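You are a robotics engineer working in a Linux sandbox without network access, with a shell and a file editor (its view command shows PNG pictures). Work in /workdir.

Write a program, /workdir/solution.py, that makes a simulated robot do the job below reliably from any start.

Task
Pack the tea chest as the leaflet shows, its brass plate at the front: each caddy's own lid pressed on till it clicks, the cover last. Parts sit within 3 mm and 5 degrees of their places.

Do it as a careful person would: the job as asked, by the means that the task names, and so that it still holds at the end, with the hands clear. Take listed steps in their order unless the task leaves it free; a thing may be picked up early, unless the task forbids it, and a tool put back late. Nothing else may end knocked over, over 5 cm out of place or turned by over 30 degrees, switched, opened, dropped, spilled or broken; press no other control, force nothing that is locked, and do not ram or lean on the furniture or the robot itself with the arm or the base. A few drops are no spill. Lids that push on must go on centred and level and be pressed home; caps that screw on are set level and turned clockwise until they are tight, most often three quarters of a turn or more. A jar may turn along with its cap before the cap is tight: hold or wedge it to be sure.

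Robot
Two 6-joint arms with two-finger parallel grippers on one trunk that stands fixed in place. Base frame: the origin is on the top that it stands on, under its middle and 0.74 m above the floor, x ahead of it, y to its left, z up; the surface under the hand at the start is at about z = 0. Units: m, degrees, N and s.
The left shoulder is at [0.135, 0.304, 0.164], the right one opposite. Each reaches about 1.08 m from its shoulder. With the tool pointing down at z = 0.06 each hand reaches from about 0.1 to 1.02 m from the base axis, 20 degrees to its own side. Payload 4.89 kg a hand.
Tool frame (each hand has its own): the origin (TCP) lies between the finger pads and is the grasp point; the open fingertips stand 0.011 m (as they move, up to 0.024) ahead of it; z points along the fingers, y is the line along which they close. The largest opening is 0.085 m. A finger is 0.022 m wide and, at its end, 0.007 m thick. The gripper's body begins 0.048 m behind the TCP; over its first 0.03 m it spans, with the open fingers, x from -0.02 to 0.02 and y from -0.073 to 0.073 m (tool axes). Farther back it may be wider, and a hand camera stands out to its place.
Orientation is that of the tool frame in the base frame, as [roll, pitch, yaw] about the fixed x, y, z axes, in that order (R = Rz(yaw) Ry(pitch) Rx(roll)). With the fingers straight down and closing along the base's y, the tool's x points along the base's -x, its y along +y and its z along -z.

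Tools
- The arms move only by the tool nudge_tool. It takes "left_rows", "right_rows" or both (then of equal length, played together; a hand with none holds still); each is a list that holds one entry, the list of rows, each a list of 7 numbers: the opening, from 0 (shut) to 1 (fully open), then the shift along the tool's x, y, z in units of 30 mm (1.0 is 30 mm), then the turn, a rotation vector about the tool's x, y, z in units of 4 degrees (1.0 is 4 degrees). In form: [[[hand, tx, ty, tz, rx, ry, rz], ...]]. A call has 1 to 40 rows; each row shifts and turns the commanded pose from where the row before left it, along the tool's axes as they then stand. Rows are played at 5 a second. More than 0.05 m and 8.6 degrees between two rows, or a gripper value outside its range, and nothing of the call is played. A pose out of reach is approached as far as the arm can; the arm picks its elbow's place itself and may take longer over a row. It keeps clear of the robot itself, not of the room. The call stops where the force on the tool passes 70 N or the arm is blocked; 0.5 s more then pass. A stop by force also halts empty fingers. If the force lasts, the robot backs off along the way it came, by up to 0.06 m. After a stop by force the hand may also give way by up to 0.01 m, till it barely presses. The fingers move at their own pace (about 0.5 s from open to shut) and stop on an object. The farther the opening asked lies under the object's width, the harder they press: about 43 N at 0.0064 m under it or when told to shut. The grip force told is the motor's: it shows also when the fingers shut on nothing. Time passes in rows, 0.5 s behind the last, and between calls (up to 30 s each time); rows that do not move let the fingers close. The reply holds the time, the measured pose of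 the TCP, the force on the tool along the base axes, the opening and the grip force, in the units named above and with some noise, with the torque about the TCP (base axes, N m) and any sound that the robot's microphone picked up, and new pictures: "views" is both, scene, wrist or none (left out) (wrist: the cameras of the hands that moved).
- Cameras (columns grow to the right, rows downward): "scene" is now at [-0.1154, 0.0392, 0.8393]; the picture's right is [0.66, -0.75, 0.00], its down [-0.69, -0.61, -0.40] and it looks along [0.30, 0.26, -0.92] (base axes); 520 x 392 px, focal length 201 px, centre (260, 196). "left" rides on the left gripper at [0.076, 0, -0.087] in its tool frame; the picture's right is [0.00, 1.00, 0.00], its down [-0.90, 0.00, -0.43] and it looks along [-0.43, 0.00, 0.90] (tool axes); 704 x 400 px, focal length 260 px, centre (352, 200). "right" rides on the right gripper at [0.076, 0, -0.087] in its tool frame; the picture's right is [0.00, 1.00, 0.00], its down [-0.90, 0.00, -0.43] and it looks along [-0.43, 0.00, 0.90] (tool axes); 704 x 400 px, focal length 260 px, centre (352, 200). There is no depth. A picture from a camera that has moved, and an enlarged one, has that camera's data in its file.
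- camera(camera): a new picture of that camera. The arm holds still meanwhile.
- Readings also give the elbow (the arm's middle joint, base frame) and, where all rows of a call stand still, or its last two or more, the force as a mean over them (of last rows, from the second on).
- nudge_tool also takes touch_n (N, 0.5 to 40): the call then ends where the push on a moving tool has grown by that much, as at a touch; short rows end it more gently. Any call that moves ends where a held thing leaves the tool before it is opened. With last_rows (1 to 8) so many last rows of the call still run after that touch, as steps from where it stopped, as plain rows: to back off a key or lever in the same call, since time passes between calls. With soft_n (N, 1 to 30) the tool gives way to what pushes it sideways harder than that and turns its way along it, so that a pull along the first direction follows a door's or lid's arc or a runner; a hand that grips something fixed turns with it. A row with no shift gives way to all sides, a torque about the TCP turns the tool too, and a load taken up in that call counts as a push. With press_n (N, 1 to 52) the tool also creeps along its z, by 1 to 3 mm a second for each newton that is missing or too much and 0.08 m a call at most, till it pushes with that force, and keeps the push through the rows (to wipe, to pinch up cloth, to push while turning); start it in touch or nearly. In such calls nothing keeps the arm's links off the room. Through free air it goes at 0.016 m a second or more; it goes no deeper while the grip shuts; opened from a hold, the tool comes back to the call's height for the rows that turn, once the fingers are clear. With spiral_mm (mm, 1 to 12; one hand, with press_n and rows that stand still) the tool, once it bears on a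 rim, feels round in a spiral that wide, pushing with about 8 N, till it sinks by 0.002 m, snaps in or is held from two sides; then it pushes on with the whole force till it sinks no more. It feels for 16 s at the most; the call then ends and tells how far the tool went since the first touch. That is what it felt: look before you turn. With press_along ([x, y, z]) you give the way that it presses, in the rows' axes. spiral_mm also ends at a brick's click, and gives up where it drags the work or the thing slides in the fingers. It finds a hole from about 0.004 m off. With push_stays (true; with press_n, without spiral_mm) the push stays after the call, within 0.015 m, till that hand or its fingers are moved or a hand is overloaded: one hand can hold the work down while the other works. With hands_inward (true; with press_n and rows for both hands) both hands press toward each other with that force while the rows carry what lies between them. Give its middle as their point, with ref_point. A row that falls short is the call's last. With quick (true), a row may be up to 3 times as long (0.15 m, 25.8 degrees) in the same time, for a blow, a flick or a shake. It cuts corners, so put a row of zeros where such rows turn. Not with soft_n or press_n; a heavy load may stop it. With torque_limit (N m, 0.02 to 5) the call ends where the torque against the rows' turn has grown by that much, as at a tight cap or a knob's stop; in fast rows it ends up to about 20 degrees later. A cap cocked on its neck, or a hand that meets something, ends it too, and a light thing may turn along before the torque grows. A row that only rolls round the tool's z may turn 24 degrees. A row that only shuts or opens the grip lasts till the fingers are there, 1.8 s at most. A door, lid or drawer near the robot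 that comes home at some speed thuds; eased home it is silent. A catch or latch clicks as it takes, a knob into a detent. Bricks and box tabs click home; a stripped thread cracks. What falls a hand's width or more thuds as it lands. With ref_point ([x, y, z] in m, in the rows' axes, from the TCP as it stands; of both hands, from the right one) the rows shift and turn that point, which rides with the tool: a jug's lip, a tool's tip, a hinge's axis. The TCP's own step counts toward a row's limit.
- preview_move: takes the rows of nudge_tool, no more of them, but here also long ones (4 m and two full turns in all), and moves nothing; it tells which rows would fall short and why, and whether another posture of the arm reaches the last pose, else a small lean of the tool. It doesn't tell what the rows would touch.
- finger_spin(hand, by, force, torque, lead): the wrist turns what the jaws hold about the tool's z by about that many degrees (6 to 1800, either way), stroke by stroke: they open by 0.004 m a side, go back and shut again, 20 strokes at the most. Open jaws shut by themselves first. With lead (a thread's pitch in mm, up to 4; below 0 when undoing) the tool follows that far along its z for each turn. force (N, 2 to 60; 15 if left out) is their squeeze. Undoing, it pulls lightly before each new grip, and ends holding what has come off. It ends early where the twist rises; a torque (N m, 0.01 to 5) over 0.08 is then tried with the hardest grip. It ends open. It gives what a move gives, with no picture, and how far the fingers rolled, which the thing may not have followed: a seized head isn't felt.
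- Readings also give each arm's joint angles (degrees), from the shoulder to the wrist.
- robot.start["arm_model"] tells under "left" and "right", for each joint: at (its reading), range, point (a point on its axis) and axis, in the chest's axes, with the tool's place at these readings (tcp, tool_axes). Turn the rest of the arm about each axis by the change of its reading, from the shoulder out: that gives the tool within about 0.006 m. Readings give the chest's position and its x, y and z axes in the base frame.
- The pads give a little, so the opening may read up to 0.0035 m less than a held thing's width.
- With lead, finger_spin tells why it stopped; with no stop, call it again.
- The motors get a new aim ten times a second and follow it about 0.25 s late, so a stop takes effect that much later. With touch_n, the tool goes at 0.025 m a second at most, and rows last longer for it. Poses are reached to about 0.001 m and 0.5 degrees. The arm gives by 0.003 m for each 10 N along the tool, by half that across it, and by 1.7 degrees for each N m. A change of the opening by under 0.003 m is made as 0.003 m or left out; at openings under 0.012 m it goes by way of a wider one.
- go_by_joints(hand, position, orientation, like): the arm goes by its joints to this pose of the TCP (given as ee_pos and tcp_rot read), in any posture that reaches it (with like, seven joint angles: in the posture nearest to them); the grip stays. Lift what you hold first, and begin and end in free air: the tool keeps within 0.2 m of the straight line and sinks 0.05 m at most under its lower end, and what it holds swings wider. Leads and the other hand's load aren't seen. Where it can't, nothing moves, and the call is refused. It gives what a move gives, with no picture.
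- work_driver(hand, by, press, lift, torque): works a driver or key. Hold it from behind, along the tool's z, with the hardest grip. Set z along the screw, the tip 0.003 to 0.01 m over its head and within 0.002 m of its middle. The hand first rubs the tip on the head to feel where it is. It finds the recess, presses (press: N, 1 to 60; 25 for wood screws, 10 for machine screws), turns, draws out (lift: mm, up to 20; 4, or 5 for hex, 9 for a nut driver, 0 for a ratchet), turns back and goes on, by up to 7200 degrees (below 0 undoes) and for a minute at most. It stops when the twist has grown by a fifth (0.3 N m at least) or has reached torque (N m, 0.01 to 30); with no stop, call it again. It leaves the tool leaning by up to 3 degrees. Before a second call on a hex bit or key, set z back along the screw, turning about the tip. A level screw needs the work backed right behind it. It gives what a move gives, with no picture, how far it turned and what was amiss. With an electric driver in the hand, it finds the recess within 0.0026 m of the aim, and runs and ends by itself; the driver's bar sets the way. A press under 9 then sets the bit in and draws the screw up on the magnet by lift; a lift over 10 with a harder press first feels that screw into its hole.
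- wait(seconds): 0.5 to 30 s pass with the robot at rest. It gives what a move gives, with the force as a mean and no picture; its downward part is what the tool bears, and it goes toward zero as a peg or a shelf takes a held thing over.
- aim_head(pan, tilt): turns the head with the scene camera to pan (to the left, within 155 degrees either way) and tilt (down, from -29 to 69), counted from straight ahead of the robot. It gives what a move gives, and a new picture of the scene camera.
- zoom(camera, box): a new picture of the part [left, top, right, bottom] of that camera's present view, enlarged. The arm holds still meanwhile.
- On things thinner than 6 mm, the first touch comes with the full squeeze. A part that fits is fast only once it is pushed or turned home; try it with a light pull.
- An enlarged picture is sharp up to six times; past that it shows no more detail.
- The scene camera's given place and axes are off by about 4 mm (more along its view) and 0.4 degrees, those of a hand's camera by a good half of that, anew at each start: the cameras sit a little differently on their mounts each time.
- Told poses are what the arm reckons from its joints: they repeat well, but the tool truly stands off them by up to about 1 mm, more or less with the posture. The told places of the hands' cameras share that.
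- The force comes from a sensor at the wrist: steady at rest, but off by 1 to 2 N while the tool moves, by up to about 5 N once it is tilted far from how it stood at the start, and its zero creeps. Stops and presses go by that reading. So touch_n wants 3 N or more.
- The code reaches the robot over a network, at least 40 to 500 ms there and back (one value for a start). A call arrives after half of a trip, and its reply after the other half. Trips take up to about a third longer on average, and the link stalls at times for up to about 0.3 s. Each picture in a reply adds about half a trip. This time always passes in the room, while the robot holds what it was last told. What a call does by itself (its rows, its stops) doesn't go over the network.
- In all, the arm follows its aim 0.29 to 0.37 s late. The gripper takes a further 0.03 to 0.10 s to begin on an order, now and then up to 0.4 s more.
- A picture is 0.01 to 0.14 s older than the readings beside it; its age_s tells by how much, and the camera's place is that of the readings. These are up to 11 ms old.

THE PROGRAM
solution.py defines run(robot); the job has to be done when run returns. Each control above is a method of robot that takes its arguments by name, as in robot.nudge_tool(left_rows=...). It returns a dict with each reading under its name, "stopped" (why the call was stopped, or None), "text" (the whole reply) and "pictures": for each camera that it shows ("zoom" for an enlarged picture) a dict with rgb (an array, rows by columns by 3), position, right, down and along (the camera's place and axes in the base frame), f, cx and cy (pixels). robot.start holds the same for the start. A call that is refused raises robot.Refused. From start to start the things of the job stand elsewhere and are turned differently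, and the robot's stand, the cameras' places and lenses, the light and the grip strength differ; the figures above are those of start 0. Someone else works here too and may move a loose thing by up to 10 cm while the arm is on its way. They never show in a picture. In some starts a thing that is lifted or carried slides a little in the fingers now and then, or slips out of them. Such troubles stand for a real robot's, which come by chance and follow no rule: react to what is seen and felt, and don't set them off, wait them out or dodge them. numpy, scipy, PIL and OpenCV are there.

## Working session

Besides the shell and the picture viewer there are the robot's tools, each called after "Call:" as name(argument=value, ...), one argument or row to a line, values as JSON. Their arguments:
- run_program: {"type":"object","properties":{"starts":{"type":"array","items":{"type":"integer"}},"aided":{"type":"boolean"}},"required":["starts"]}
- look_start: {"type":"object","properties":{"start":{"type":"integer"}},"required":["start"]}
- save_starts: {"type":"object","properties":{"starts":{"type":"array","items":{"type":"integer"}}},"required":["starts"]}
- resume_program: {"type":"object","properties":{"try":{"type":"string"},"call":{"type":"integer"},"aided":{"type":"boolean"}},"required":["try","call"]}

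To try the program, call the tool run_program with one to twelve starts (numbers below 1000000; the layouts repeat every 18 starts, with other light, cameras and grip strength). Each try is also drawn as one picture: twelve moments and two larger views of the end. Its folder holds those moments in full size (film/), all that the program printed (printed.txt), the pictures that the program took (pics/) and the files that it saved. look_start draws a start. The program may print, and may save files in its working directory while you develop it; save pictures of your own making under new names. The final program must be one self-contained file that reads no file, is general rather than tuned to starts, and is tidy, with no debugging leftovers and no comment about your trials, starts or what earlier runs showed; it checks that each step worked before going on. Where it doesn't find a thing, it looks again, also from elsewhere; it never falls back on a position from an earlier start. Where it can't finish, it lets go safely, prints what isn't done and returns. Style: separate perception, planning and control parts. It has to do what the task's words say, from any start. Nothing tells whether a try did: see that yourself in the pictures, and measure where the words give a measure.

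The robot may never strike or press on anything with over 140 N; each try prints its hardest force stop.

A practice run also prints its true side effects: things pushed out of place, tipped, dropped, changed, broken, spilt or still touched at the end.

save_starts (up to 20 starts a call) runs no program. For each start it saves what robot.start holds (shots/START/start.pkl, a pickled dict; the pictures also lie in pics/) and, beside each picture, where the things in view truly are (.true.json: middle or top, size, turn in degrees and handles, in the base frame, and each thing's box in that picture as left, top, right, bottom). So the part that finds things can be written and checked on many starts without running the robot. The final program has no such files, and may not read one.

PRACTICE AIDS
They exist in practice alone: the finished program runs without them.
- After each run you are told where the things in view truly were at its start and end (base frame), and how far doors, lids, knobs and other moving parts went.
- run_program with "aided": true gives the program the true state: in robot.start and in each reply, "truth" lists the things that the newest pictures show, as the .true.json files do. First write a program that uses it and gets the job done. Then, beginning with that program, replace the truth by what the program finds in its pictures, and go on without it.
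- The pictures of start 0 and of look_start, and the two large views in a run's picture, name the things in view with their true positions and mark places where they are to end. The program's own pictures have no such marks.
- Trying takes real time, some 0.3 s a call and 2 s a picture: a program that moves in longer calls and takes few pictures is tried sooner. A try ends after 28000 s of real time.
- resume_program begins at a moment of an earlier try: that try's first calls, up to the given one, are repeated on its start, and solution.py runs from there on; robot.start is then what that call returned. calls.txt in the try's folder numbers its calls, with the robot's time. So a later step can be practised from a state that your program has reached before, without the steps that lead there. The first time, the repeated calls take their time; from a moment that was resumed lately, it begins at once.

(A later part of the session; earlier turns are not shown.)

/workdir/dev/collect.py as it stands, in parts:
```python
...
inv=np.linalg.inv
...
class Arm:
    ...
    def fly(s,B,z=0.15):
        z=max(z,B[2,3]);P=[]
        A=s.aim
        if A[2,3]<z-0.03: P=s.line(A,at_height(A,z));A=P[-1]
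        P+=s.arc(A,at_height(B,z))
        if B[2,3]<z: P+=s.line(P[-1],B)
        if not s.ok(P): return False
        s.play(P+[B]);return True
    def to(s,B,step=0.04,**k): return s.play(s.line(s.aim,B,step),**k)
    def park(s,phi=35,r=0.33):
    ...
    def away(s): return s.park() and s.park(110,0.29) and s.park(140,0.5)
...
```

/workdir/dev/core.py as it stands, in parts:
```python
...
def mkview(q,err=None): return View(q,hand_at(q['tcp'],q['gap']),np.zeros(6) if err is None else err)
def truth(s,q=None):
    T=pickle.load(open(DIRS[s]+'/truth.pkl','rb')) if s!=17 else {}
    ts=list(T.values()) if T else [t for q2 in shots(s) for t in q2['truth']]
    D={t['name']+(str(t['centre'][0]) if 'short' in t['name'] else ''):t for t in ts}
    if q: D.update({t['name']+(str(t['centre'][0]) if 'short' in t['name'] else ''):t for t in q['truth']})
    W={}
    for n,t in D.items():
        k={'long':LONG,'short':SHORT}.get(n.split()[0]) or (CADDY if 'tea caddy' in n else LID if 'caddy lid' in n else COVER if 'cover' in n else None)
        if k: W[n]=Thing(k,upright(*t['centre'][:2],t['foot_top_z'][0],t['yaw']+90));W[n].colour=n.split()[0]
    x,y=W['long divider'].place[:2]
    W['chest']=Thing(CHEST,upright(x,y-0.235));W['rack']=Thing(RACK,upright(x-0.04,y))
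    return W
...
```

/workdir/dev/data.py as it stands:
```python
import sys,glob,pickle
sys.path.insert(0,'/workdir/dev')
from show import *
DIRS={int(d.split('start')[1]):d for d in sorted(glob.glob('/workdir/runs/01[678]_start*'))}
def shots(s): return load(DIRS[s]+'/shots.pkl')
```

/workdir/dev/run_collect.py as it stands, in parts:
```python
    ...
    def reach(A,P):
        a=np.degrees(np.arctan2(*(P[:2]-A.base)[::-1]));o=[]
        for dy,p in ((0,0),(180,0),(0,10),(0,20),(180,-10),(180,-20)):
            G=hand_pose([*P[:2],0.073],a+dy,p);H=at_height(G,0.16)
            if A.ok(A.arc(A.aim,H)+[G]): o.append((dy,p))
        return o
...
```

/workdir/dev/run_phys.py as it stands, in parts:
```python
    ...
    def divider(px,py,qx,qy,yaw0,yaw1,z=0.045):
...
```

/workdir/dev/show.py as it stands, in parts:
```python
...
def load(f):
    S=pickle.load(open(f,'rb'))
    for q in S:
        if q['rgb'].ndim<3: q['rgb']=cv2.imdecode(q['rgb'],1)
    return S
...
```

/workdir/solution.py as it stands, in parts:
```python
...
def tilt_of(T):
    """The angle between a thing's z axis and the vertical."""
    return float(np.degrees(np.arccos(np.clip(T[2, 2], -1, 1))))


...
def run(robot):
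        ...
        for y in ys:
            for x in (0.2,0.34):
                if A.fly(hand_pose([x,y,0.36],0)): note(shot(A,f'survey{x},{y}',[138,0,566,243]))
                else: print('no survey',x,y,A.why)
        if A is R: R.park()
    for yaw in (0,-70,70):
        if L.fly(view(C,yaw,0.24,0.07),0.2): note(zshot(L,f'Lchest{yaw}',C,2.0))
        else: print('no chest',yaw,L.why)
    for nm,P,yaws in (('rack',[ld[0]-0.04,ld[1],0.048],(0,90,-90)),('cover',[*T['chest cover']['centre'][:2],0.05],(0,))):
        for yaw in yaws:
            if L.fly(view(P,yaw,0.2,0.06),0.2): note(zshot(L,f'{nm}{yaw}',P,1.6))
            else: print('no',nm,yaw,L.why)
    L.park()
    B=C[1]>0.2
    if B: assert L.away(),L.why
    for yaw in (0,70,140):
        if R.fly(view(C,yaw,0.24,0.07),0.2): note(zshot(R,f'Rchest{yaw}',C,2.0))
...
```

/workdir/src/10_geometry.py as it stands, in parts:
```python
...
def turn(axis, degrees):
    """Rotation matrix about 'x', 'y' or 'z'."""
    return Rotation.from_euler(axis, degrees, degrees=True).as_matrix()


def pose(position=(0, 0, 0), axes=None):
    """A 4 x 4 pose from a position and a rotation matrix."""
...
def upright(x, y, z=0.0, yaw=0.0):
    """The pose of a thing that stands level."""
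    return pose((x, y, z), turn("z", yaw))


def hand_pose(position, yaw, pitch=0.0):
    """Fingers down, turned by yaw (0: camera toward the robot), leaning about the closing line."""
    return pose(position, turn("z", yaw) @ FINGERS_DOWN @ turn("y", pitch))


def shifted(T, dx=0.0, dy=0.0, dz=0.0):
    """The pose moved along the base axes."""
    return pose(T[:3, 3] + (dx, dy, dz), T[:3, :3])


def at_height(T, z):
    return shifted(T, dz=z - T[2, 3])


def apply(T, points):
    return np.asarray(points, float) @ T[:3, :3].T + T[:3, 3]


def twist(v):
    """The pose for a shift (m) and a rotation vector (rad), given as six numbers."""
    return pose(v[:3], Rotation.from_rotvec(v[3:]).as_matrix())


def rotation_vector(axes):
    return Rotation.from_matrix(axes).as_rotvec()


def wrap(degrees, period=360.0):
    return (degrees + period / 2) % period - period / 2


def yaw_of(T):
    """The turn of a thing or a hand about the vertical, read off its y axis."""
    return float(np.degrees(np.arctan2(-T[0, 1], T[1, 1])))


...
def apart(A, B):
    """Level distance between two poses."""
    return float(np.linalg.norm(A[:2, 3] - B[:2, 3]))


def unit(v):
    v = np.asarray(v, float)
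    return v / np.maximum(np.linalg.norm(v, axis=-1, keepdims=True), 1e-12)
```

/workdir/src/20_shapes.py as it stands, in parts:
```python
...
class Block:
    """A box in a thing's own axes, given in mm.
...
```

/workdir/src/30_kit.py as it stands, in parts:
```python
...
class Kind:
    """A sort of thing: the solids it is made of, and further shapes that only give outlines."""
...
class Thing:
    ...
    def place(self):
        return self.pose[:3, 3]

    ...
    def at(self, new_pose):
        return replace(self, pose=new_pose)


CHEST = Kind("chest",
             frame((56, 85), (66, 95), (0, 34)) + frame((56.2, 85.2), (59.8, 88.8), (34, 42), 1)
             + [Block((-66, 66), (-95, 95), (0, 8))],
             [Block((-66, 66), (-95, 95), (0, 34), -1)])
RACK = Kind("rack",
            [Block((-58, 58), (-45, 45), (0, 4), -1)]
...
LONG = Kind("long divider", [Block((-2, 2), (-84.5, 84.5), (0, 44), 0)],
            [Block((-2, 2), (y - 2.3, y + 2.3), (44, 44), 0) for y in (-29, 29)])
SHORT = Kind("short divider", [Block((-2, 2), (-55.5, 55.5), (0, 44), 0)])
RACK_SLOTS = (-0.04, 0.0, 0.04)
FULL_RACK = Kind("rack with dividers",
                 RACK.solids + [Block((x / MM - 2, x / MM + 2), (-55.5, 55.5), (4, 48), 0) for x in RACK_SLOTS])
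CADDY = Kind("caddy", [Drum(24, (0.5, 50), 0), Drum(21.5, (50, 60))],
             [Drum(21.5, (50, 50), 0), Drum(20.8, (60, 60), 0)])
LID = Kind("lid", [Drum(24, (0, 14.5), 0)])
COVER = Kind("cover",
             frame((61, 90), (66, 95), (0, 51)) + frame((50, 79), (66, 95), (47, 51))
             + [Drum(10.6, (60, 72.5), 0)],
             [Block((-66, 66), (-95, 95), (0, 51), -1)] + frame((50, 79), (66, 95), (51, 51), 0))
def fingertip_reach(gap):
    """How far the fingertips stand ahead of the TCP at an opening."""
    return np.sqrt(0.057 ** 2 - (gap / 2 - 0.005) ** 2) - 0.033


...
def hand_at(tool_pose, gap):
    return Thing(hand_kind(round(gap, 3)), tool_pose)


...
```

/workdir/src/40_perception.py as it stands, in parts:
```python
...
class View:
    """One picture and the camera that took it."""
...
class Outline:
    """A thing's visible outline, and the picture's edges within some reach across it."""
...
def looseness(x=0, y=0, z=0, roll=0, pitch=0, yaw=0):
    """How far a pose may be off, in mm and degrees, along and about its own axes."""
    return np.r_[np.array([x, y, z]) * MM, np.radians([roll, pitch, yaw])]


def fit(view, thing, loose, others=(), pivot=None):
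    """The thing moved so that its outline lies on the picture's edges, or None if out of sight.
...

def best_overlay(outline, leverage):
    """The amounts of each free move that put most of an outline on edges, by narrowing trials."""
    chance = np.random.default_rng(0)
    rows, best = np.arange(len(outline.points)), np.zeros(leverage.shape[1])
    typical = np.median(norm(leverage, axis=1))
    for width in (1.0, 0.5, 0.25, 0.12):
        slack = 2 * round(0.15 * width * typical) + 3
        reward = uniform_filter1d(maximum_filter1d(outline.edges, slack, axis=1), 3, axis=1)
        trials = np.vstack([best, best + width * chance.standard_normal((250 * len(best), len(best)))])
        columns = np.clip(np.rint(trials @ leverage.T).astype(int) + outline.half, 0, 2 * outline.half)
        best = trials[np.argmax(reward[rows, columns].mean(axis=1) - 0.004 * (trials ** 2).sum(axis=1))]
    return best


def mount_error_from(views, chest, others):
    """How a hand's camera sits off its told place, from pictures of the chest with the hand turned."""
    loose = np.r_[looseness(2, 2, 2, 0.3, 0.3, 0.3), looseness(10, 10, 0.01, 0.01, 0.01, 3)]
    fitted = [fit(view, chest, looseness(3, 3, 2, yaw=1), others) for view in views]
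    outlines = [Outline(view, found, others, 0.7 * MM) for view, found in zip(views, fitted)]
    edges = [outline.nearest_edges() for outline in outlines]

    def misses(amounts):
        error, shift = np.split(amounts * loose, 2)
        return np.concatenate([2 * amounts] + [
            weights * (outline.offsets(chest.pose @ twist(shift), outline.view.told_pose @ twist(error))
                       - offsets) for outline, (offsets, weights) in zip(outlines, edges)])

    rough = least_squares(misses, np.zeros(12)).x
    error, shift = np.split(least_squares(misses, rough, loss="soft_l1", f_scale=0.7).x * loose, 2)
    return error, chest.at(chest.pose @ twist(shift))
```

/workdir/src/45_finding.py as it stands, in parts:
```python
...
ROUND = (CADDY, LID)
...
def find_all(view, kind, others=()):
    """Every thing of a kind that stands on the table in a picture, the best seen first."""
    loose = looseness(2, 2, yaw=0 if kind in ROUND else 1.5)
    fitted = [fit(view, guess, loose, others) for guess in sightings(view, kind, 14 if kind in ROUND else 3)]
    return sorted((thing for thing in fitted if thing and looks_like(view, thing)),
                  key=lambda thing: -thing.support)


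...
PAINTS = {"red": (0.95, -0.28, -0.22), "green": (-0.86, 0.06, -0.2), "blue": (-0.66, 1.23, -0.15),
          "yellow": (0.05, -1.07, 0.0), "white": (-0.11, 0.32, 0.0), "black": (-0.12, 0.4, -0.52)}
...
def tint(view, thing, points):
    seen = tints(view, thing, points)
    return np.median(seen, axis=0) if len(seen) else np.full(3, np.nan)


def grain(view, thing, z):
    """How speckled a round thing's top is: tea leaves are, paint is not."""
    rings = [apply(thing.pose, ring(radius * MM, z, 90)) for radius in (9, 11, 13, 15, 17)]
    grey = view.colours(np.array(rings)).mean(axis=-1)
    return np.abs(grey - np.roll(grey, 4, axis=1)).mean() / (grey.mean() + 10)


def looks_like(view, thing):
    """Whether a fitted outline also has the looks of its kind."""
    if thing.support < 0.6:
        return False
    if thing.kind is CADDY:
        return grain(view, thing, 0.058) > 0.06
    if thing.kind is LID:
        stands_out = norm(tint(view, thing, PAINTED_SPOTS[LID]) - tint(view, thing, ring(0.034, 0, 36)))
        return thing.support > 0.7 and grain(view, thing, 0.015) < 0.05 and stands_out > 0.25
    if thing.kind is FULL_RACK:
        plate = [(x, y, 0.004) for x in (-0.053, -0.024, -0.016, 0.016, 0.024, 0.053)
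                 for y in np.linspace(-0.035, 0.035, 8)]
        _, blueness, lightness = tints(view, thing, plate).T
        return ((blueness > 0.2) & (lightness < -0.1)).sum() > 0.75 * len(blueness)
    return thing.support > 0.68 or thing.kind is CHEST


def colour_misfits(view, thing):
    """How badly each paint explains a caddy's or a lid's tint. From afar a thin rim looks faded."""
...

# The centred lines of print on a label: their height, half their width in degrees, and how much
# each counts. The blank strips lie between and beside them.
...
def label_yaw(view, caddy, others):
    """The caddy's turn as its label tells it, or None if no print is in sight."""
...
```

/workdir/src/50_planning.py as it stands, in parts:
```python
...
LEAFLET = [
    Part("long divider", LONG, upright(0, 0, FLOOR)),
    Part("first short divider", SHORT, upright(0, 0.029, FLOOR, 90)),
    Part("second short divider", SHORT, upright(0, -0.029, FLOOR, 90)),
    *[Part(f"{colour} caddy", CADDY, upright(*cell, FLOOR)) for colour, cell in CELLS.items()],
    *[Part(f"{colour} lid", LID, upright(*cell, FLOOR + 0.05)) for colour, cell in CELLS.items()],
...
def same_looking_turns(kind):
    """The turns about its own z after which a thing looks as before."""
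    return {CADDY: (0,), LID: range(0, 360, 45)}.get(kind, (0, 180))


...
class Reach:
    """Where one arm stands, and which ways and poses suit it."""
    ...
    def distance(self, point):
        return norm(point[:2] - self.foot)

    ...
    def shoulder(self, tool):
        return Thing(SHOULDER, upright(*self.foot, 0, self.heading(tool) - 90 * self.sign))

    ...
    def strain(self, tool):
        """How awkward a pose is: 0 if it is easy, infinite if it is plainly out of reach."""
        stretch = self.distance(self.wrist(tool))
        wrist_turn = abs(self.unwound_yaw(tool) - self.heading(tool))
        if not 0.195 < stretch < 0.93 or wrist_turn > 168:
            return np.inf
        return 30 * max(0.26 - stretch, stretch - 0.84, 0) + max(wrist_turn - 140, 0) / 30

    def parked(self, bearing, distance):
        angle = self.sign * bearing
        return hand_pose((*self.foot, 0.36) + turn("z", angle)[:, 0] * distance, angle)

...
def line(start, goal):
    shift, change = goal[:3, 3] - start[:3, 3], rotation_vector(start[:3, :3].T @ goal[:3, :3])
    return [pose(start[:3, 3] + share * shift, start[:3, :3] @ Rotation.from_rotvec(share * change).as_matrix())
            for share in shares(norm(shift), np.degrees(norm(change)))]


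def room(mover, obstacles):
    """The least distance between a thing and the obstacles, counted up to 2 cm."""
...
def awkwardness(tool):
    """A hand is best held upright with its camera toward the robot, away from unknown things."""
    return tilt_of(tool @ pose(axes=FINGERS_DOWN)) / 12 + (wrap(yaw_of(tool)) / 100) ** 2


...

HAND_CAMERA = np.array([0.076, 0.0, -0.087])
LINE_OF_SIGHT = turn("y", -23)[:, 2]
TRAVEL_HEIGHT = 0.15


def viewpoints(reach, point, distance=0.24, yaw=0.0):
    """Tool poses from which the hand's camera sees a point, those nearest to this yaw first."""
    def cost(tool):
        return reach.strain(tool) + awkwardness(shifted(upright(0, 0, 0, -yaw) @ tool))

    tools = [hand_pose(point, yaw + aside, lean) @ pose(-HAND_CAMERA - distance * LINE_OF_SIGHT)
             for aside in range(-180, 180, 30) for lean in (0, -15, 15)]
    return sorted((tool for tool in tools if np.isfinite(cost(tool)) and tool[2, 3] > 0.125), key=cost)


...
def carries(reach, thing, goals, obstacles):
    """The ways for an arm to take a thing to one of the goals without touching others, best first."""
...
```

```bash
cd /workdir && cat > src/60_control.py <<'EOF'


# ---------------------------------------------------------------- control

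class Setback(Exception):
    """A step went wrong in a way that a fresh look and another try may mend."""


class Arm:
    """One arm with its gripper and its camera."""
    WIDEST = 0.085
    PICTURE = np.array([704.0, 400.0])
    ASIDE, AWAY = [(35, 0.33)], [(35, 0.33), (110, 0.29), (140, 0.5)]      # bearings and distances

    def __init__(self, robot, side):
        self.robot, self.side, self.reach = robot, side, Reach(side)
        self.mount_error = None
        self.opening = self.WIDEST
        self.parking = []
        self.sounds = ""
        self.read(robot.start)
        self.aim = self.tool

    def read(self, reply):
        def own(name):
            return reply.get(f"{self.side}_{name}")

        self.tool = pose(own("ee_pos"), Rotation.from_euler("xyz", own("tcp_rot"), degrees=True).as_matrix())
        self.gap = own("finger_gap")
        self.force = np.array(own("wrist_force") if own("mean force") is None else own("mean force"))
        self.torque = np.array(own("wrist_torque"))
        self.sounds += str(reply.get("heard") or "")

    def rows(self, poses):
        steps = [inv(before) @ after for before, after in zip([self.aim, *poses], poses)]
        rows = [[min(self.opening / self.WIDEST, 1), *step[:3, 3] / 0.03,
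                 *np.degrees(rotation_vector(step[:3, :3])) / 4] for step in steps]
        return {f"{self.side}_rows": [np.array(rows).tolist()]}

    def can_follow(self, legs):
        """Whether the arm could run through these legs of poses, clear of the robot itself."""
        thinned = ([tool for leg in legs for tool in leg[::-stride][::-1]] for stride in range(1, 20))
        poses = next(poses for poses in thinned if len(poses) <= 40)
        return not poses or "every row is in reach" in self.robot.preview_move(**self.rows(poses))["text"]

    def follow(self, poses, **options):
        """Run through poses, and tell why the arm stopped early if it did."""
        for first in range(0, len(poses), 40):
            batch = poses[first:first + 40]
            reply = self.robot.nudge_tool(**self.rows(batch), **options)
            self.read(reply)
            fell_short = norm(self.tool[:3, 3] - batch[-1][:3, 3]) > 0.012 and "press_n" not in options
            if reply["stopped"] or fell_short or "press_n" in options:
                self.aim = self.tool
                return reply["stopped"] or ("it fell short" if fell_short else None)
            self.aim = batch[-1]
        return None

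    def run(self, poses, **options):
        stopped = self.follow(poses, **options)
        if stopped:
            raise Setback(f"the {self.side} arm stopped: {stopped}")

    def go(self, target, rest=0, **options):
        """Move in a straight line, then stand still for some rows."""
        self.run(line(self.aim, target) + [target] * rest, **options)

    def rise(self, height=TRAVEL_HEIGHT):
        self.go(at_height(self.aim, max(self.aim[2, 3], height)))

    def route(self, target, height=TRAVEL_HEIGHT):
        return self.reach.route(self.aim, target, height)

    def fly(self, target, height=TRAVEL_HEIGHT):
        """Go to a pose through free air, and there bring the reckoned aim nearer to the readings."""
        self.run([tool for leg in self.route(target, height) for tool in leg] + [target])
        slip = inv(self.aim) @ self.tool
        self.aim = self.aim @ twist(0.3 * np.r_[slip[:3, 3], rotation_vector(slip[:3, :3])])

    def try_to_fly(self, target, height=TRAVEL_HEIGHT):
        possible = self.can_follow(self.route(target, height))
        if possible:
            self.fly(target, height)
        return possible

    def park(self, stations):
        """Go along these stations, or back along those passed, until the last one given."""
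        while len(self.parking) < len(stations):
            self.fly(self.reach.parked(*stations[len(self.parking)]), 0.3)
            self.parking = stations[:len(self.parking) + 1]

    def come_back(self):
        while len(self.parking) > 1:
            self.fly(self.reach.parked(*self.parking[-2]))
            self.parking = self.parking[:-1]
        self.parking = []

    def set_opening(self, opening):
        self.opening = opening
        self.run([self.aim])

    def holds(self, width):
        return self.opening == 0 and max(width - 0.004, 0.002) < self.gap < width + 0.003

    def picture(self, box):
        reply = self.robot.zoom(camera=self.side, box=[float(edge) for edge in box])
        return View(reply["pictures"]["zoom"], hand_at(self.tool, self.gap),
                    np.zeros(6) if self.mount_error is None else self.mount_error)

    def look_at(self, *things):
        """A picture enlarged round these things."""
        seen = apply(inv(self.tool @ HAND_CAMERA), np.vstack([thing.points for thing in things]))
        pixels = np.clip(self.PICTURE / 2 + FOCAL_LENGTH * seen[:, :2] / seen[:, 2:], 0, self.PICTURE)
        low, high = pixels.min(axis=0) - 18, pixels.max(axis=0) + 18
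        half = self.PICTURE / 2 * np.clip(((high - low) / self.PICTURE).max(), 0.42, 1)
        middle = np.clip((low + high) / 2, half, self.PICTURE - half)
        return self.picture([*(middle - half), *(middle + half)])


# Heights above its seat between which a part may catch on a rim.
ENTRY = {LONG: (0.037, 0.025), SHORT: (0.047, 0.018), CADDY: (0.047, 0.041),
         LID: (0.013, 0.006), COVER: (0.011, 0.004)}
SEATED_WITHIN = 0.0026
FEELING_STEPS = sorted(product(range(-2, 3), repeat=2), key=lambda step: norm(step))[1:]


def feel_into_seat(arm, seat, kind):
    """Lower a held part in small steps until it rests. Where it catches, feel round for the way in."""
    top, bottom = ENTRY[kind]
    arm.go(shifted(seat, dz=top + 0.003), rest=5)
    unloaded = arm.force[2]

    def push_at(aside, height):
        arm.go(shifted(seat, *aside, height), rest=4)
        return arm.force[2] - unloaded

    aside = np.zeros(2)
    for height in (*np.arange(top, bottom, -0.0015), *np.arange(bottom, 0.003, -0.004), *np.arange(2, -4, -1) * MM):
        limit = 2.2 if height > bottom else 6
        push = push_at(aside, height)
        if push < limit:
            continue
        if height < SEATED_WITHIN:
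            return
        toward_rim = np.cross((0, 0, 1), arm.torque)[:2]
        steps = [turn("z", yaw_of(seat))[:2, :2] @ step * MM for step in FEELING_STEPS]
        steps.sort(key=lambda step: norm(step) + 0.15 * step @ unit(toward_rim))
        aside = next((aside + step for step in steps if push_at(aside + step, height) < push / 2), None)
        if aside is None:
            raise Setback("it caught on a rim")
    raise Setback("it met no seat")


def press_until_click(arm, tool):
    """Press straight down with shut fingertips from just above this pose, harder and harder."""
    arm.go(shifted(tool, dz=0.012))
    arm.set_opening(0)
    arm.follow(line(arm.aim, shifted(tool, dz=-0.002)), touch_n=4)
    down = (arm.aim[:3, :3].T @ (0, 0, -1)).tolist()
    for force in (15, 25, 35, 45, 52):
        arm.follow([arm.aim] * 6, press_n=force, press_along=down)
        if arm.sounds:
            break
    arm.go(shifted(tool, dz=0.012))
EOF
cat > src/70_job.py <<'EOF'


# ---------------------------------------------------------------- the job

SURVEY_SPOTS = [(0.2, 0.2), (0.34, 0.2), (0.2, -0.2), (0.34, -0.2), (0.2, 0.62), (0.34, 0.62),
                (0.34, 0.42), (0.28, 0.0), (0.34, -0.45), (0.42, 0.2), (0.42, -0.2), (0.34, 0.85)]
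SURVEY_HEIGHT = 0.36
ABOVE_FINGERS = (138, 0, 566, 243)      # the part of a hand's picture that the fingers leave free
ATTEMPTS = 7


class Job:
    """What is known of the table, and the steps that pack the chest."""

    def __init__(self, robot):
        self.arms = [Arm(robot, "left"), Arm(robot, "right")]
        self.arm = self.arms[0]
        self.things = {}
        self.labels_read = set()
        self.clicked = set()
        self.done = []

    # ------------------------------------------------------------ the arms

    def other(self, arm):
        return self.arms[arm is self.arms[0]]

    def crowds(self, arm, points):
        """Whether work at these points needs the other arm turned right away."""
        return any(self.other(arm).reach.distance(point) < 0.38 for point in points)

    def arms_for(self, *points):
        """Each arm in turn, the better suited first, with the other one out of its way."""
        def trouble(arm):
            distances = [arm.reach.distance(point) for point in points]
            shooing = self.crowds(arm, points) and self.other(arm).parking != Arm.AWAY
            return (sum(max(0.27 - d, d - 0.84, 0) for d in distances)
                    + 0.02 * (arm is not self.arm) + 0.04 * shooing)

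        for arm in sorted(self.arms, key=trouble):
            if all(0.11 < arm.reach.distance(point) < 0.97 for point in points):
                self.take(arm, points)
                yield arm

    def take(self, arm, points):
        self.other(arm).park(Arm.AWAY if self.crowds(arm, points) else Arm.ASIDE)
        arm.come_back()
        self.arm = arm

    def visit(self, arm, tools, most=12):
        """Fly to each of these poses that the arm can reach, giving up after so many that it cannot."""
        for tool in tools:
            if room(hand_at(tool, arm.WIDEST), self.obstacles(arm)) < 0.008:
                continue
            arm.opening = arm.WIDEST
            if arm.try_to_fly(tool):
                yield tool
            elif (most := most - 1) == 0:
                return

    def views_from_all_sides(self, arm, thing, yaw=0.0, apart_by=55):
        taken = []
        fresh = (tool for tool in viewpoints(arm.reach, thing.middle, yaw)
                 if all(abs(wrap(yaw_of(tool) - before)) > apart_by for before in taken))
        for tool in self.visit(arm, fresh):
            taken.append(yaw_of(tool))
            yield arm.look_at(thing)

    def calibrate(self, arm):
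        """Learn once how this arm's camera sits on its mount, from pictures of the chest."""
        chest = self.things["chest"]
        if arm.mount_error is not None or arm.reach.distance(chest.place) > 0.97:
            return
        self.take(arm, [chest.place])
        views = list(islice(self.views_from_all_sides(arm, chest), 3))
        found = mount_error_from(views, chest, self.others("chest"))
        if found is None:
            self.lose("chest")
        arm.mount_error = found[0]
        self.note("chest", found[1])

    # ------------------------------------------------------------ knowing where things are

    def others(self, *names):
        return [thing for name, thing in self.things.items() if name not in names]

    def obstacles(self, arm, *but):
        idle = self.other(arm)
        return [*self.others(*but), idle.reach.shoulder(idle.tool)]

    def note(self, name, thing):
        """Keep a thing's new pose. What is packed moves with the chest."""
        if name == "chest":
            change = thing.pose @ inv(self.things[name].pose)
            for packed in self.done:
                self.things[packed] = self.things[packed].at(change @ self.things[packed].pose)
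        self.things[name] = thing

    def search(self, names, near=None):
        """Look over the table until all these things are found, first round a point if one is given."""
        stations = [] if near is None else [(near[:2], yaw) for yaw in (0, 70, -70)]
        census = Census(names, self.others(*names))
        for spot, yaw in stations + [(spot, 0) for spot in SURVEY_SPOTS]:
            tool = hand_pose((*spot, SURVEY_HEIGHT), yaw)
            for arm in self.arms_for(tool[:3, 3]):
                if any(True for _ in self.visit(arm, [tool])):
                    census.add(arm.picture(ABOVE_FINGERS))
                    break
            found = census.identify()
            if len(found) == len(names):
                break
        for name, thing in found.items():
            self.things.setdefault(name, thing)
            self.note(name, thing)
            self.labels_read.discard(name)
        if len(found) < len(names):
            raise Setback("not found: " + ", ".join(name for name in names if name not in found))

    def lose(self, name):
        """Search for a thing that is not where it was, and begin the step anew."""
        self.search([name], self.things[name].place)
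        raise Setback(f"the {name} was not where it had been")

    def refit(self, view, name, loose, *hiding):
        """Bring a thing's pose up to date from a picture, and tell whether it was there."""
        thing = fit(view, self.things[name], loose, [*self.others(name), *hiding])
        there = thing is not None and thing.support > LEAST_SUPPORT[thing.kind]
        if there:
            self.note(name, thing)
        return there

    def close_views(self, name, yaw=0.0, also=()):
        """Pictures of a thing from one side after another, by whichever arm can take them."""
        for arm in self.arms_for(self.things[name].place, *also):
            self.calibrate(arm)
            self.take(arm, [self.things[name].place])
            yield from self.views_from_all_sides(arm, self.things[name], yaw)

    def find_front(self):
        """Turn the chest's own axes so that its brass plate is at their front."""
        for half_turn in (0, 180):
            chest = self.things["chest"].at(self.things["chest"].pose @ upright(0, 0, 0, half_turn))
            self.things["plate"] = Thing(PLATE, chest.pose)
            view = next(self.close_views("plate", yaw_of(chest.pose)), None)
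            del self.things["plate"]
            if view and shows_plate(view, chest):
                self.things["chest"] = chest
                return
        raise Setback("the brass plate was not seen")

    def sort_out_rack(self):
        """Tell the dividers in the rack apart."""
        for view in islice(self.close_views("rack", yaw_of(self.things["rack"].pose)), 3):
            found = dividers_in_rack(view, self.others("rack"))
            if found:
                self.things.update(zip(("rack", *(part.name for part in LEAFLET[:3])), found))
                return
        self.lose("rack")

    def examine(self, part):
        """Look closely at a part on the table: its place, its colour and a caddy's label."""
        name, seen, misses = part.name, False, 0
        facing = yaw_of(self.things[name].pose) if part.kind in (LONG, SHORT) else 0
        for view in islice(self.close_views(name, facing, [self.things["chest"].place]), 4):
            if not self.refit(view, name, looseness(4, 4, yaw=0 if part.kind in ROUND else 2)):
                misses += 1
                if misses == 2:
                    break
                continue
            if part.kind in ROUND and not seen:
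                self.check_colour(view, part)
            seen = True
            if part.kind is not CADDY or name in self.labels_read or self.read_label(view, name):
                break
        if misses and not seen:
            self.lose(name)

    def check_colour(self, view, part):
        thing = self.things[part.name]
        names = [f"{colour} {part.kind.name}" for colour in PAINTS]
        misfits = colour_misfits(view, thing) + [np.inf if name in self.done else 0 for name in names]
        truly = names[misfits.argmin()]
        if truly != part.name:
            self.things[part.name], self.things[truly] = self.things[truly], thing
            self.labels_read -= {part.name, truly}
            raise Setback(f"that was the {truly}")

    def read_label(self, view, name):
        caddy = self.things[name]
        yaw = label_yaw(view, caddy, self.others(name))
        if yaw is not None:
            self.things[name] = caddy.at(upright(*caddy.place, yaw))
            self.labels_read.add(name)
        return yaw is not None

    # ------------------------------------------------------------ moving things

    def plan(self, name, goals):
        """An arm and a carry that take a thing to one of the goals, or None."""
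        thing = self.things[name]
        points = [thing.place, goals[0][:3, 3]]
        for arm in self.arms_for(*points):
            self.calibrate(arm)
            self.take(arm, points)
            for carry in islice(carries(arm.reach, thing, goals, self.obstacles(arm, name)), 40):
                if arm.can_follow(arm.route(carry.pick) + arm.reach.route(carry.pick, carry.drop, carry.height)):
                    return arm, carry
        return None

    def pick(self, arm, name, carry):
        grip = carry.grip
        arm.opening = grip.wide_opening
        arm.fly(at_height(carry.pick, max(carry.pick[2, 3] + 0.03, 0.105)))
        thing = self.things[name]
        if not self.refit(arm.look_at(thing), name, looseness(2, 2, 0.5, yaw=0 if thing.kind in ROUND else 1)):
            raise Setback(f"the {name} was not under the hand")
        pick = at_height(self.things[name].pose @ grip.tool, carry.pick[2, 3])
        arm.go(at_height(pick, arm.aim[2, 3]))
        arm.go(pick, touch_n=6)
        arm.set_opening(0)
        if not arm.holds(grip.width):
            raise Setback(f"the fingers closed on {arm.gap / MM:.0f} mm")
        self.in_hand = inv(arm.tool) @ self.things[name].pose
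        arm.rise(carry.height)

    def bring_over(self, arm, name, carry, *beneath):
        """Carry a held thing to where the camera sees both it and its goal, and measure it there."""
        above = at_height(carry.drop, carry.height + 0.015)
        ahead = shifted(above, *(-0.035 * unit(above[:2, 0])))
        if not (np.isfinite(arm.reach.strain(ahead)) and arm.try_to_fly(ahead, carry.height)):
            arm.fly(above, carry.height)
        if not arm.holds(carry.grip.width):
            raise Setback(f"the {name} slipped")
        self.things[name] = self.things[name].at(arm.tool @ self.in_hand)
        view = arm.look_at(self.things[name], *beneath)
        held = fit_held(view, self.things[name], arm.tool)
        if held is None:
            raise Setback(f"the {name} was not seen in the hand")
        self.things[name] = held
        self.in_hand = inv(arm.tool) @ held.pose
        return view

    def release(self, arm, name, grip):
        self.things[name] = self.things[name].at(arm.tool @ self.in_hand)
        arm.set_opening(grip.narrow_opening)

    def put_in(self, part):
        """Take a part from where it is to its seat, or to a better spot if no arm can do that."""
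        base = part.name.replace("lid", "caddy") if part.kind is LID else "chest"
        seat = upright(0, 0, 0.05) if part.kind is LID else part.seat
        goals = [self.things[base].pose @ seat @ upright(0, 0, 0, yaw) for yaw in same_looking_turns(part.kind)]
        found = self.plan(part.name, goals)
        if not found:
            raise Setback("no carry")
        arm, carry = found
        seat = inv(self.things[base].pose) @ carry.goal
        self.pick(arm, part.name, carry)
        view = self.bring_over(arm, part.name, carry, self.things[base])
        if not self.refit(view, base, looseness(2, 2, 0.7, yaw=0 if part.kind is LID else 1)):
            raise Setback(f"the {base} was not seen under the {part.name}")
        goal = self.things[base].pose @ seat
        tool = goal @ inv(self.in_hand)
        arm.go(at_height(tool, arm.aim[2, 3]))
        arm.sounds = ""
        feel_into_seat(arm, tool, part.kind)
        arm.go(shifted(arm.aim, dz=0.001))
        self.release(arm, part.name, carry.grip)
        self.things[part.name] = self.things[part.name].at(goal)
        if part.kind is LID and not arm.sounds:
            arm.go(shifted(arm.aim, dz=0.025))
            press_until_click(arm, pressing_pose(tool, goal))
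        if arm.sounds:
            self.clicked.add(part.name)
        arm.rise()

    def check_seated(self, part):
        view = next(self.close_views("chest", 30))
        self.refit(view, "chest", looseness(2, 2, 0.7, yaw=1))
        self.refit(view, part.name, looseness(2, 2, 1))

    def install(self, part):
        self.examine(part)
        self.put_in(part)
        self.check_seated(part)
        self.done.append(part.name)

    def pack(self):
        self.search(["chest", "rack", *(part.name for part in LEAFLET[3:])])
        self.find_front()
        self.sort_out_rack()
        for part in LEAFLET:
            for attempt in range(3):
                try:
                    self.install(part)
                    break
                except Setback as setback:
                    print(f"{part.name}: {setback}")
                    if self.arm.opening == 0 and self.arm.gap > 0.002:
                        return
                    self.arm.rise()
            else:
                return


def run(robot):
    Job(robot).pack()
EOF
python3 - <<'EOF'
p='src/50_planning.py';s=open(p).read()
s=s.replace('''HAND_CAMERA = np.array([0.076, 0.0, -0.087])
LINE_OF_SIGHT = turn("y", -23)[:, 2]
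''','''HAND_CAMERA = pose((0.076, 0, -0.087), turn("y", -25.3) @ turn("z", 90))      # in the tool's axes
FOCAL_LENGTH = 260
''')
s=s.replace("def viewpoints(reach, point, distance=0.24, yaw=0.0):","def viewpoints(reach, point, yaw):")
s=s.replace("awkwardness(shifted(upright(0, 0, 0, -yaw) @ tool))","awkwardness(upright(0, 0, 0, -yaw) @ tool)")
s=s.replace("pose(-HAND_CAMERA - distance * LINE_OF_SIGHT)","pose(-apply(HAND_CAMERA, (0, -0.01, 0.24)))")
s+='''

def pressing_pose(tool, lid_pose):
    """The tool, turned as it is, with its shut fingertips' lowest edge on the middle of a lid's top."""
    lowest = (0.011 * np.sign(np.round(-tool[2, 0], 1)), 0, fingertip_reach(0))
    return pose(apply(lid_pose, (0, 0, 0.015)) - tool[:3, :3] @ lowest, tool[:3, :3])
'''
open(p,'w').write(s)
p='src/30_kit.py';s=open(p).read()
s=s.replace('''RACK = Kind("rack",''','''PLATE = Kind("brass plate", [Block((-67, -66), (-24, 24), (10, 24))])       # in the chest's axes
RACK = Kind("rack",''',1)
open(p,'w').write(s)
p='src/40_perception.py';s=open(p).read()
s=s.replace('''    fitted = [fit(view, chest, looseness(3, 3, 2, yaw=1), others) for view in views]
    outlines = [Outline(view, found, others, 0.7 * MM) for view, found in zip(views, fitted)]
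''','''    fitted = [fit(view, chest, looseness(4, 4, 2, yaw=1.5), others) for view in views]
    outlines = [Outline(view, found, others, 0.7 * MM) for view, found in zip(views, fitted)
                if found and found.support > 0.55]
    if len(outlines) < 2:
        return None
''')
s=s.replace('''def best_overlay(''','''def fit_held(view, thing, tool):
    """A held thing where it truly sits between the fingers, or None if it is not there."""
    pads = tool @ pose((0, 0, 0.012))
    held = fit(view, thing, looseness(2, 0.3, 2, 0, 2, 1 if thing.kind is COVER else 0), pivot=pads)
    return held if held and held.support > 0.4 else None


def best_overlay(''')
open(p,'w').write(s)
p='src/45_finding.py';s=open(p).read()
s=s.replace('''def looks_like(view, thing):
    """Whether a fitted outline also has the looks of its kind."""
    if thing.support < 0.6:
        return False
''','''LEAST_SUPPORT = {CHEST: 0.55, FULL_RACK: 0.6, LONG: 0.5, SHORT: 0.5, CADDY: 0.6, LID: 0.7, COVER: 0.68}


def looks_like(view, thing):
    """Whether a fitted outline also has the looks of its kind."""
    if thing.support < LEAST_SUPPORT[thing.kind]:
        return False
''')
s=s.replace("return thing.support > 0.7 and grain(view, thing, 0.015)","return grain(view, thing, 0.015)")
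s=s.replace("    return thing.support > 0.68 or thing.kind is CHEST\n","    return True\n")
s=s.replace('''# The centred lines''','''def shows_plate(view, chest):
    """Whether the chest's front is much yellower in its middle than beside it."""
    middle, beside = [tint(view, chest, [(-0.067, side * y, z) for y in ys for side in (-1, 1) for z in (0.014, 0.02)])
                      for ys in (np.arange(0, 0.02, 0.002), np.arange(0.036, 0.056, 0.002))]
    return beside[1] - middle[1] > 0.15


# The centred lines''')
s+='''

# ---------------------------------------------------------------- perception: telling things apart

class Census:
    """Gathers sightings from picture after picture, and puts the wanted names to them."""
    KINDS = {"chest": CHEST, "rack": FULL_RACK, "cover": COVER, "caddy": CADDY, "lid": LID}

    def __init__(self, names, known):
        self.wanted = {name: self.KINDS[name.split()[-1]] for name in names}
        self.known = known
        self.groups = []

    def add(self, view):
        for kind in set(self.wanted.values()):
            for thing in find_all(view, kind, self.known):
                if any(other.kind is kind and apart(other.pose, thing.pose) < 0.015 for other in self.known):
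                    continue
                misfits = colour_misfits(view, thing) if kind in ROUND else np.zeros(1)
                same = [group for group in self.groups
                        if group[0][0].kind is kind and apart(group[0][0].pose, thing.pose) < 0.015]
                if not same:
                    self.groups.append([])
                (same or self.groups)[-1].append((thing, misfits))

    def identify(self):
        """The best sighting for each name that has a fitting one."""
        def misfit(name, group):
            things, misfits = zip(*group)
            if things[0].kind is not self.wanted[name]:
                return 9
            colour = list(PAINTS).index(name.split()[0]) if things[0].kind in ROUND else 0
            return np.nan_to_num(np.mean(misfits, axis=0)[colour], nan=1) - 0.02 * sum(t.support for t in things)

        names = list(self.wanted)
        costs = np.array([[min(misfit(name, group), 0.35) for group in self.groups] for name in names])
        return {names[row]: max((thing for thing, _ in self.groups[column]), key=lambda thing: thing.support)
                for row, column in zip(*linear_sum_assignment(costs)) if costs[row, column] < 0.35}


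def dividers_in_rack(view, others):
    """The rack, its long divider, and the short ones from the nearer on; None if they are not all seen."""
    for full in find_all(view, FULL_RACK, others)[:1]:
        rack = Thing(RACK, full.pose)
        slots = [full.pose @ upright(x, 0, 0.004) for x in RACK_SLOTS]
        choices = []
        for long_slot in slots:
            in_order = sorted(slots, key=lambda slot: apart(slot, long_slot))
            guesses = [Thing(kind, slot) for kind, slot in zip((LONG, SHORT, SHORT), in_order)]
            choices.append([fit(view, guess, looseness(1, 3), [*others, rack, *(g for g in guesses if g is not guess)])
                            for guess in guesses])
        whole = [dividers for dividers in choices if all(dividers)]
        if whole:
            return rack, *max(whole, key=lambda dividers: sum(divider.support for divider in dividers))
    return None
'''
open(p,'w').write(s)
EOF
cat > dev/t.py <<'EOF'
exec(open('/workdir/dev/core.py').read())
CAL=pickle.load(open('/workdir/dev/cal.pkl','rb'))
for s in sorted(DIRS):
    S=shots(s)
    for q in S:
        if q['name']=='rack0':
            W=truth(s,q);v=mkview(q,CAL[s,'left']);O=[t for t in W.values() if t.kind in (CHEST,COVER)]
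            print(s,[(round(t.support,2),round(apart(t.pose,W['rack'].pose)*1000)) for t in find_all(v,FULL_RACK,O)],end=' ')
            r=dividers_in_rack(v,O)
            print(r and [(round(t.support,2),((t.place-W['long divider'].place)[:2]*1000).round(1).tolist()) for t in r[1:]])
EOF
python3 dev/t.py
```

```text
0 [(0.76, 1)] [(0.78, [0.9, -0.8]), (0.8, [-39.1, -0.9]), (0.85, [-79.2, -0.9])]
1 [(0.82, 0)] [(0.75, [0.3, 0.2]), (0.95, [-39.6, 0.2]), (0.92, [-79.7, 0.2])]
2 [(0.72, 1)] [(0.71, [-0.5, -0.1]), (0.68, [-40.7, -0.3]), (0.82, [-80.7, -0.3])]
3 [(0.78, 1)] [(0.71, [0.9, 0.8]), (0.86, [-39.1, 0.9]), (0.79, [-79.2, 0.8])]
5 [(0.72, 1)] [(0.66, [-0.7, 0.3]), (0.79, [-40.7, 0.3]), (0.76, [-80.6, 0.0])]
6 [(0.8, 1)] [(0.76, [-0.6, -0.9]), (0.89, [-40.7, -0.8]), (0.88, [-80.8, -1.0])]
7 [(0.72, 1)] [(0.67, [-0.4, 0.4]), (0.72, [-40.4, 0.7]), (0.76, [-80.4, 0.8])]
8 [(0.79, 1)] [(0.72, [-1.3, 0.5]), (0.86, [-41.3, 0.7]), (0.87, [-81.3, 0.7])]
9 [(0.76, 1)] [(0.72, [1.1, -1.0]), (0.84, [-39.1, -0.9]), (0.83, [-79.2, -0.9])]
10 [(0.77, 1)] [(0.7, [0.7, 0.6]), (0.84, [-39.3, 0.9]), (0.82, [-79.3, 0.7])]
11 [(0.78, 2)] [(0.78, [-0.3, 1.5]), (0.84, [-40.4, 1.6]), (0.88, [-80.3, 1.4])]
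17 [(0.75, 1)] [(0.7, [-0.7, -0.8]), (0.81, [-40.5, -0.8]), (0.73, [-80.5, -1.2])]
```

```bash
cd /workdir && df -h . | tail -1; ls runs/018_start6/pics | head -5; cat > dev/hook.py <<'EOF'


# ======== dev hook ========
import pickle as _pk, traceback as _tb, time as _time
np.set_printoptions(precision=1, suppress=True, linewidth=200)
_LOG = open('log.txt', 'w'); _S = dict(t=0, n=0, pics=0, truth=None, job=None); _SHOTS = []
def _log(*a):
    print(f"[{_S['n']} {_S['t']:.0f}s]", *a, file=_LOG, flush=True)
class _Robot:
    def __init__(s, r): s.r = r; s.start = r.start; s.Refused = r.Refused
    def __getattr__(s, name):
        f = getattr(s.r, name)
        def call(**k):
            r = f(**k); _S['n'] += 1; _S['t'] = r.get('time') or _S['t']
            if r.get('pictures'): _S['truth'] = r.get('truth'); _S['pics'] += 1
            if name == 'preview_move' and 'every row' not in r['text']: _log('   preview', list(k)[0][:1], r['text'][r['text'].find('(row'):][:70])
            if r.get('stopped') or r.get('heard'): _log('   stopped', r.get('stopped'), 'heard', r.get('heard'))
            return r
        return call
def _p(T): return f"({T[0,3]*1000:.1f},{T[1,3]*1000:.1f},{T[2,3]*1000:.1f} y{yaw_of(T):.1f} t{min(tilt_of(T),180-tilt_of(T)):.1f})"
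def _err(t):
    key = {'chest': 'tea chest', 'caddy': 'tea caddy', 'lid': 'caddy lid'}.get(t.kind.name, t.kind.name)
    c = [q for q in _S['truth'] or [] if key in q['name']]
    if not c: return ''
    q = min(c, key=lambda q: norm(q['centre'] - t.middle))
    return f"err{(t.middle - q['centre']) * 1000} dyaw {wrap(yaw_of(t.pose) - q['yaw'] - 90, 360 if t.kind is CADDY else 180):.1f} tilt {q['tilt']} {q['name'].split()[0]}"
_fit = fit
def fit(view, thing, loose, others=(), pivot=None):
    import sys
    r = _fit(view, thing, loose, others, pivot); who = sys._getframe(1).f_code.co_name
    if who not in ('<listcomp>', 'find_all', 'dividers_in_rack'):
        _log(f"  fit#{len(_SHOTS)-1}", who, thing.kind.name, r and f"{r.support:.2f} {_p(r.pose)} moved{(r.middle - thing.middle) * 1000} {_err(r)}")
        _SHOTS[-1]['fits'].append((thing.kind.name, thing.pose, loose, pivot, r and r.pose, [(o.kind.name, o.pose) for o in others]))
    return r
_picture = Arm.picture
def _pic(s, box):
    v = _picture(s, box)
    _SHOTS.append(dict(call=_S['n'], pic=_S['pics'], side=s.side, tcp=s.tool, gap=s.gap, err=s.mount_error, truth=_S['truth'], fits=[], told=v.told_pose, f=v.f, centre=v.centre,
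                       things={n: (t.kind.name, t.pose) for n, t in _S['job'].things.items()}))
    _log(f" picture#{len(_SHOTS)-1}", s.side, _p(s.tool), f"f{v.f:.0f}")
    return v
Arm.picture = _pic
_go = Arm.go
def _g(s, target, rest=0, **k):
    _go(s, target, rest, **k)
    if rest: _log('      at', _p(s.tool), 'aim', target[:3, 3] * 1000, 'F', s.force, 'M', np.round(s.torque * 100))
Arm.go = _g
_follow = Arm.follow
def _f(s, poses, **k):
    r = _follow(s, poses, **k)
    if 'press_n' in k: _log('      press', k['press_n'], _p(s.tool), s.force)
    return r
Arm.follow = _f
def _wrap(name):
    f = getattr(Job, name)
    def g(s, *a, **k):
        _log(name, *[getattr(x, 'name', None) or getattr(x, 'side', None) or (x if isinstance(x, str) else '') for x in a])
        try: r = f(s, *a, **k)
        except Setback as e: _log('SETBACK', name, e); raise
        if name == 'plan' and r: _log('  ->', r[0].side, 'pick', _p(r[1].pick), 'drop', _p(r[1].drop), 'w', r[1].grip.width)
        if name == 'pick': _log('  gap', a[0].gap)
        if name == 'read_label': _log('  label', r, _err(s.things[a[1]]))
        return r
    setattr(Job, name, g)
for _n in ('search', 'examine', 'plan', 'pick', 'read_label', 'release', 'check_seated', 'set_down', 'recover', 'centre'):
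    if hasattr(Job, _n): _wrap(_n)
_init = Job.__init__
def _i(s, robot): _S['job'] = s; _init(s, robot)
Job.__init__ = _i
_run = run
def run(robot):
    t0 = _time.time()
    try: _run(_Robot(robot))
    except Exception: _log(_tb.format_exc()); print(_tb.format_exc()[-600:])
    finally:
        _pk.dump(_SHOTS, open('log.pkl', 'wb'))
        _log('END', _S['job'].done, f"real {_time.time()-t0:.0f} cpu {_time.process_time():.0f}")
        print(len(_S['job'].done), 'done', f"real {_time.time()-t0:.0f} cpu {_time.process_time():.0f} sim {_S['t']:.0f} calls {_S['n']} pics {_S['pics']}")
EOF
cat > dev/build.sh <<'EOF'
#!/bin/bash
cd /workdir; cat src/*.py > solution.py; [ "$1" = dev ] && cat dev/hook.py >> solution.py; python3 -m py_compile solution.py && wc -l solution.py
EOF
chmod +x dev/build.sh; dev/build.sh dev
cat > dev/t.py <<'EOF'
exec(open('/workdir/dev/core.py').read())
exec(open('/workdir/src/50_planning.py').read())
print(HAND_CAMERA)
for s in (0,6):
    W=truth(s);R={k:Reach(k) for k in('left','right')}
    for part in LEAFLET:
        nm={'cover':'chest cover'}.get(part.name) or part.name.replace(' caddy',' tea caddy').replace(' lid',' caddy lid')
        if 'short' in nm: nm=sorted(n for n in W if 'short' in n and W[n].place[2]<0.005)[-1]
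        t=W[nm];goals=[W['chest'].pose@part.seat@upright(0,0,0,y) for y in same_looking_turns(part.kind)]
        o=[]
        for k,r in R.items():
            t0=time.time();c=next(carries(r,t,goals,[x for x in W.values() if x is not t]),None)
            o.append(f"{k} "+(f"y{yaw_of(c.pick):.0f}->{yaw_of(c.drop):.0f} lean {180-tilt_of(c.pick):.0f} off {c.grip.tool[1,3]*1000:.0f}" if c else 'none')+f" {time.time()-t0:.1f}s")
        print(s,part.name,o);W[nm]=t.at(goals[0])
EOF
python3 dev/t.py
```

```text
/dev/vda        252G  2.0G   80G   3% /
000_left.json
000_left.png
000_right.json
000_right.png
000_scene.json
1470 solution.py
[[ 0.   -0.9  -0.43  0.08]
 [ 1.    0.    0.    0.  ]
 [ 0.   -0.43  0.9  -0.09]
 [ 0.    0.    0.    1.  ]]
0 long divider ['left y90->-90 lean 10 off 52 0.0s', 'right y90->90 lean 20 off -56 0.0s']
0 first short divider ['left y90->-0 lean 0 off 32 0.0s', 'right y90->-0 lean 20 off -40 0.0s']
0 second short divider ['left y90->-0 lean 0 off 32 0.0s', 'right y90->-0 lean 20 off -40 0.0s']
0 green caddy ['left y43->-45 lean 0 off 0 0.3s', 'right y43->-45 lean 0 off 0 0.3s']
0 red caddy ['left y46->-60 lean 0 off 0 0.3s', 'right y46->-60 lean 0 off 0 0.4s']
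0 yellow caddy ['left y45->45 lean 0 off 0 0.3s', 'right y45->45 lean 0 off 0 0.4s']
0 blue caddy ['left y-21->-30 lean 20 off -4 0.1s', 'right y9->-0 lean 0 off 0 0.4s']
0 white caddy ['left y-60->-45 lean 20 off -5 0.3s', 'right y30->45 lean 0 off 0 0.4s']
0 black caddy ['left y-54->-45 lean 10 off -3 0.3s', 'right y36->45 lean 0 off 0 0.4s']
0 green lid ['left y-1->45 lean 0 off 0 0.2s', 'right y-1->45 lean 0 off 0 0.2s']
0 red lid ['left y-10->45 lean 0 off 0 0.2s', 'right y-10->45 lean 0 off 0 0.2s']
0 yellow lid ['left y-9->-45 lean 0 off 0 0.2s', 'right y-9->-45 lean 0 off 0 0.2s']
0 blue lid ['left y-5->-45 lean 20 off 0 0.1s', 'right y-5->-45 lean 0 off 0 0.2s']
0 white lid ['left y3->-45 lean 20 off 0 0.1s', 'right y3->-45 lean 0 off 0 0.2s']
0 black lid ['left y7->-45 lean 10 off 0 0.2s', 'right y7->-45 lean 0 off 0 0.2s']
0 cover ['left y-21->-15 lean 20 off -2 0.1s', 'right none 0.0s']
6 long divider ['left none 0.0s', 'right none 0.0s']
6 first short divider ['left y-90->-0 lean 0 off -32 0.1s', 'right y90->-0 lean 0 off -32 0.1s']
6 second short divider ['left y-90->-0 lean 0 off -32 0.1s', 'right y90->-0 lean 0 off -32 0.1s']
6 green caddy ['left y5->-0 lean 0 off 0 0.4s', 'right y5->-0 lean 0 off 0 0.4s']
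6 red caddy ['left y28->-45 lean 0 off 0 0.4s', 'right y28->-45 lean 0 off 0 0.3s']
6 yellow caddy ['left y-35->-45 lean 0 off 0 0.4s', 'right y-35->-45 lean 0 off 0 0.4s']
6 blue caddy ['left y-12->-0 lean 0 off 0 0.4s', 'right y-12->-0 lean 0 off 0 0.4s']
6 white caddy ['left y-20->-45 lean 0 off 0 0.4s', 'right y70->45 lean 20 off 5 0.1s']
6 black caddy ['left y20->45 lean 0 off 0 0.4s', 'right y20->45 lean 0 off 0 0.3s']
6 green lid ['left y15->45 lean 0 off 0 0.2s', 'right y15->45 lean 0 off 0 0.2s']
6 red lid ['left y7->45 lean 0 off 0 0.2s', 'right y7->45 lean 0 off 0 0.2s']
6 yellow lid ['left y-0->45 lean 0 off 0 0.2s', 'right y-0->45 lean 0 off 0 0.2s']
6 blue lid ['left y26->45 lean 0 off 0 0.2s', 'right y26->45 lean 0 off 0 0.2s']
6 white lid ['left y-0->45 lean 0 off 0 0.2s', 'right y-0->45 lean 0 off 0 0.2s']
6 black lid ['left y-16->-45 lean 0 off 0 0.2s', 'right y-16->-45 lean 0 off 0 0.2s']
6 cover ['left y-0->-0 lean 0 off 0 0.2s', 'right y-0->-0 lean 0 off 0 0.2s']
```

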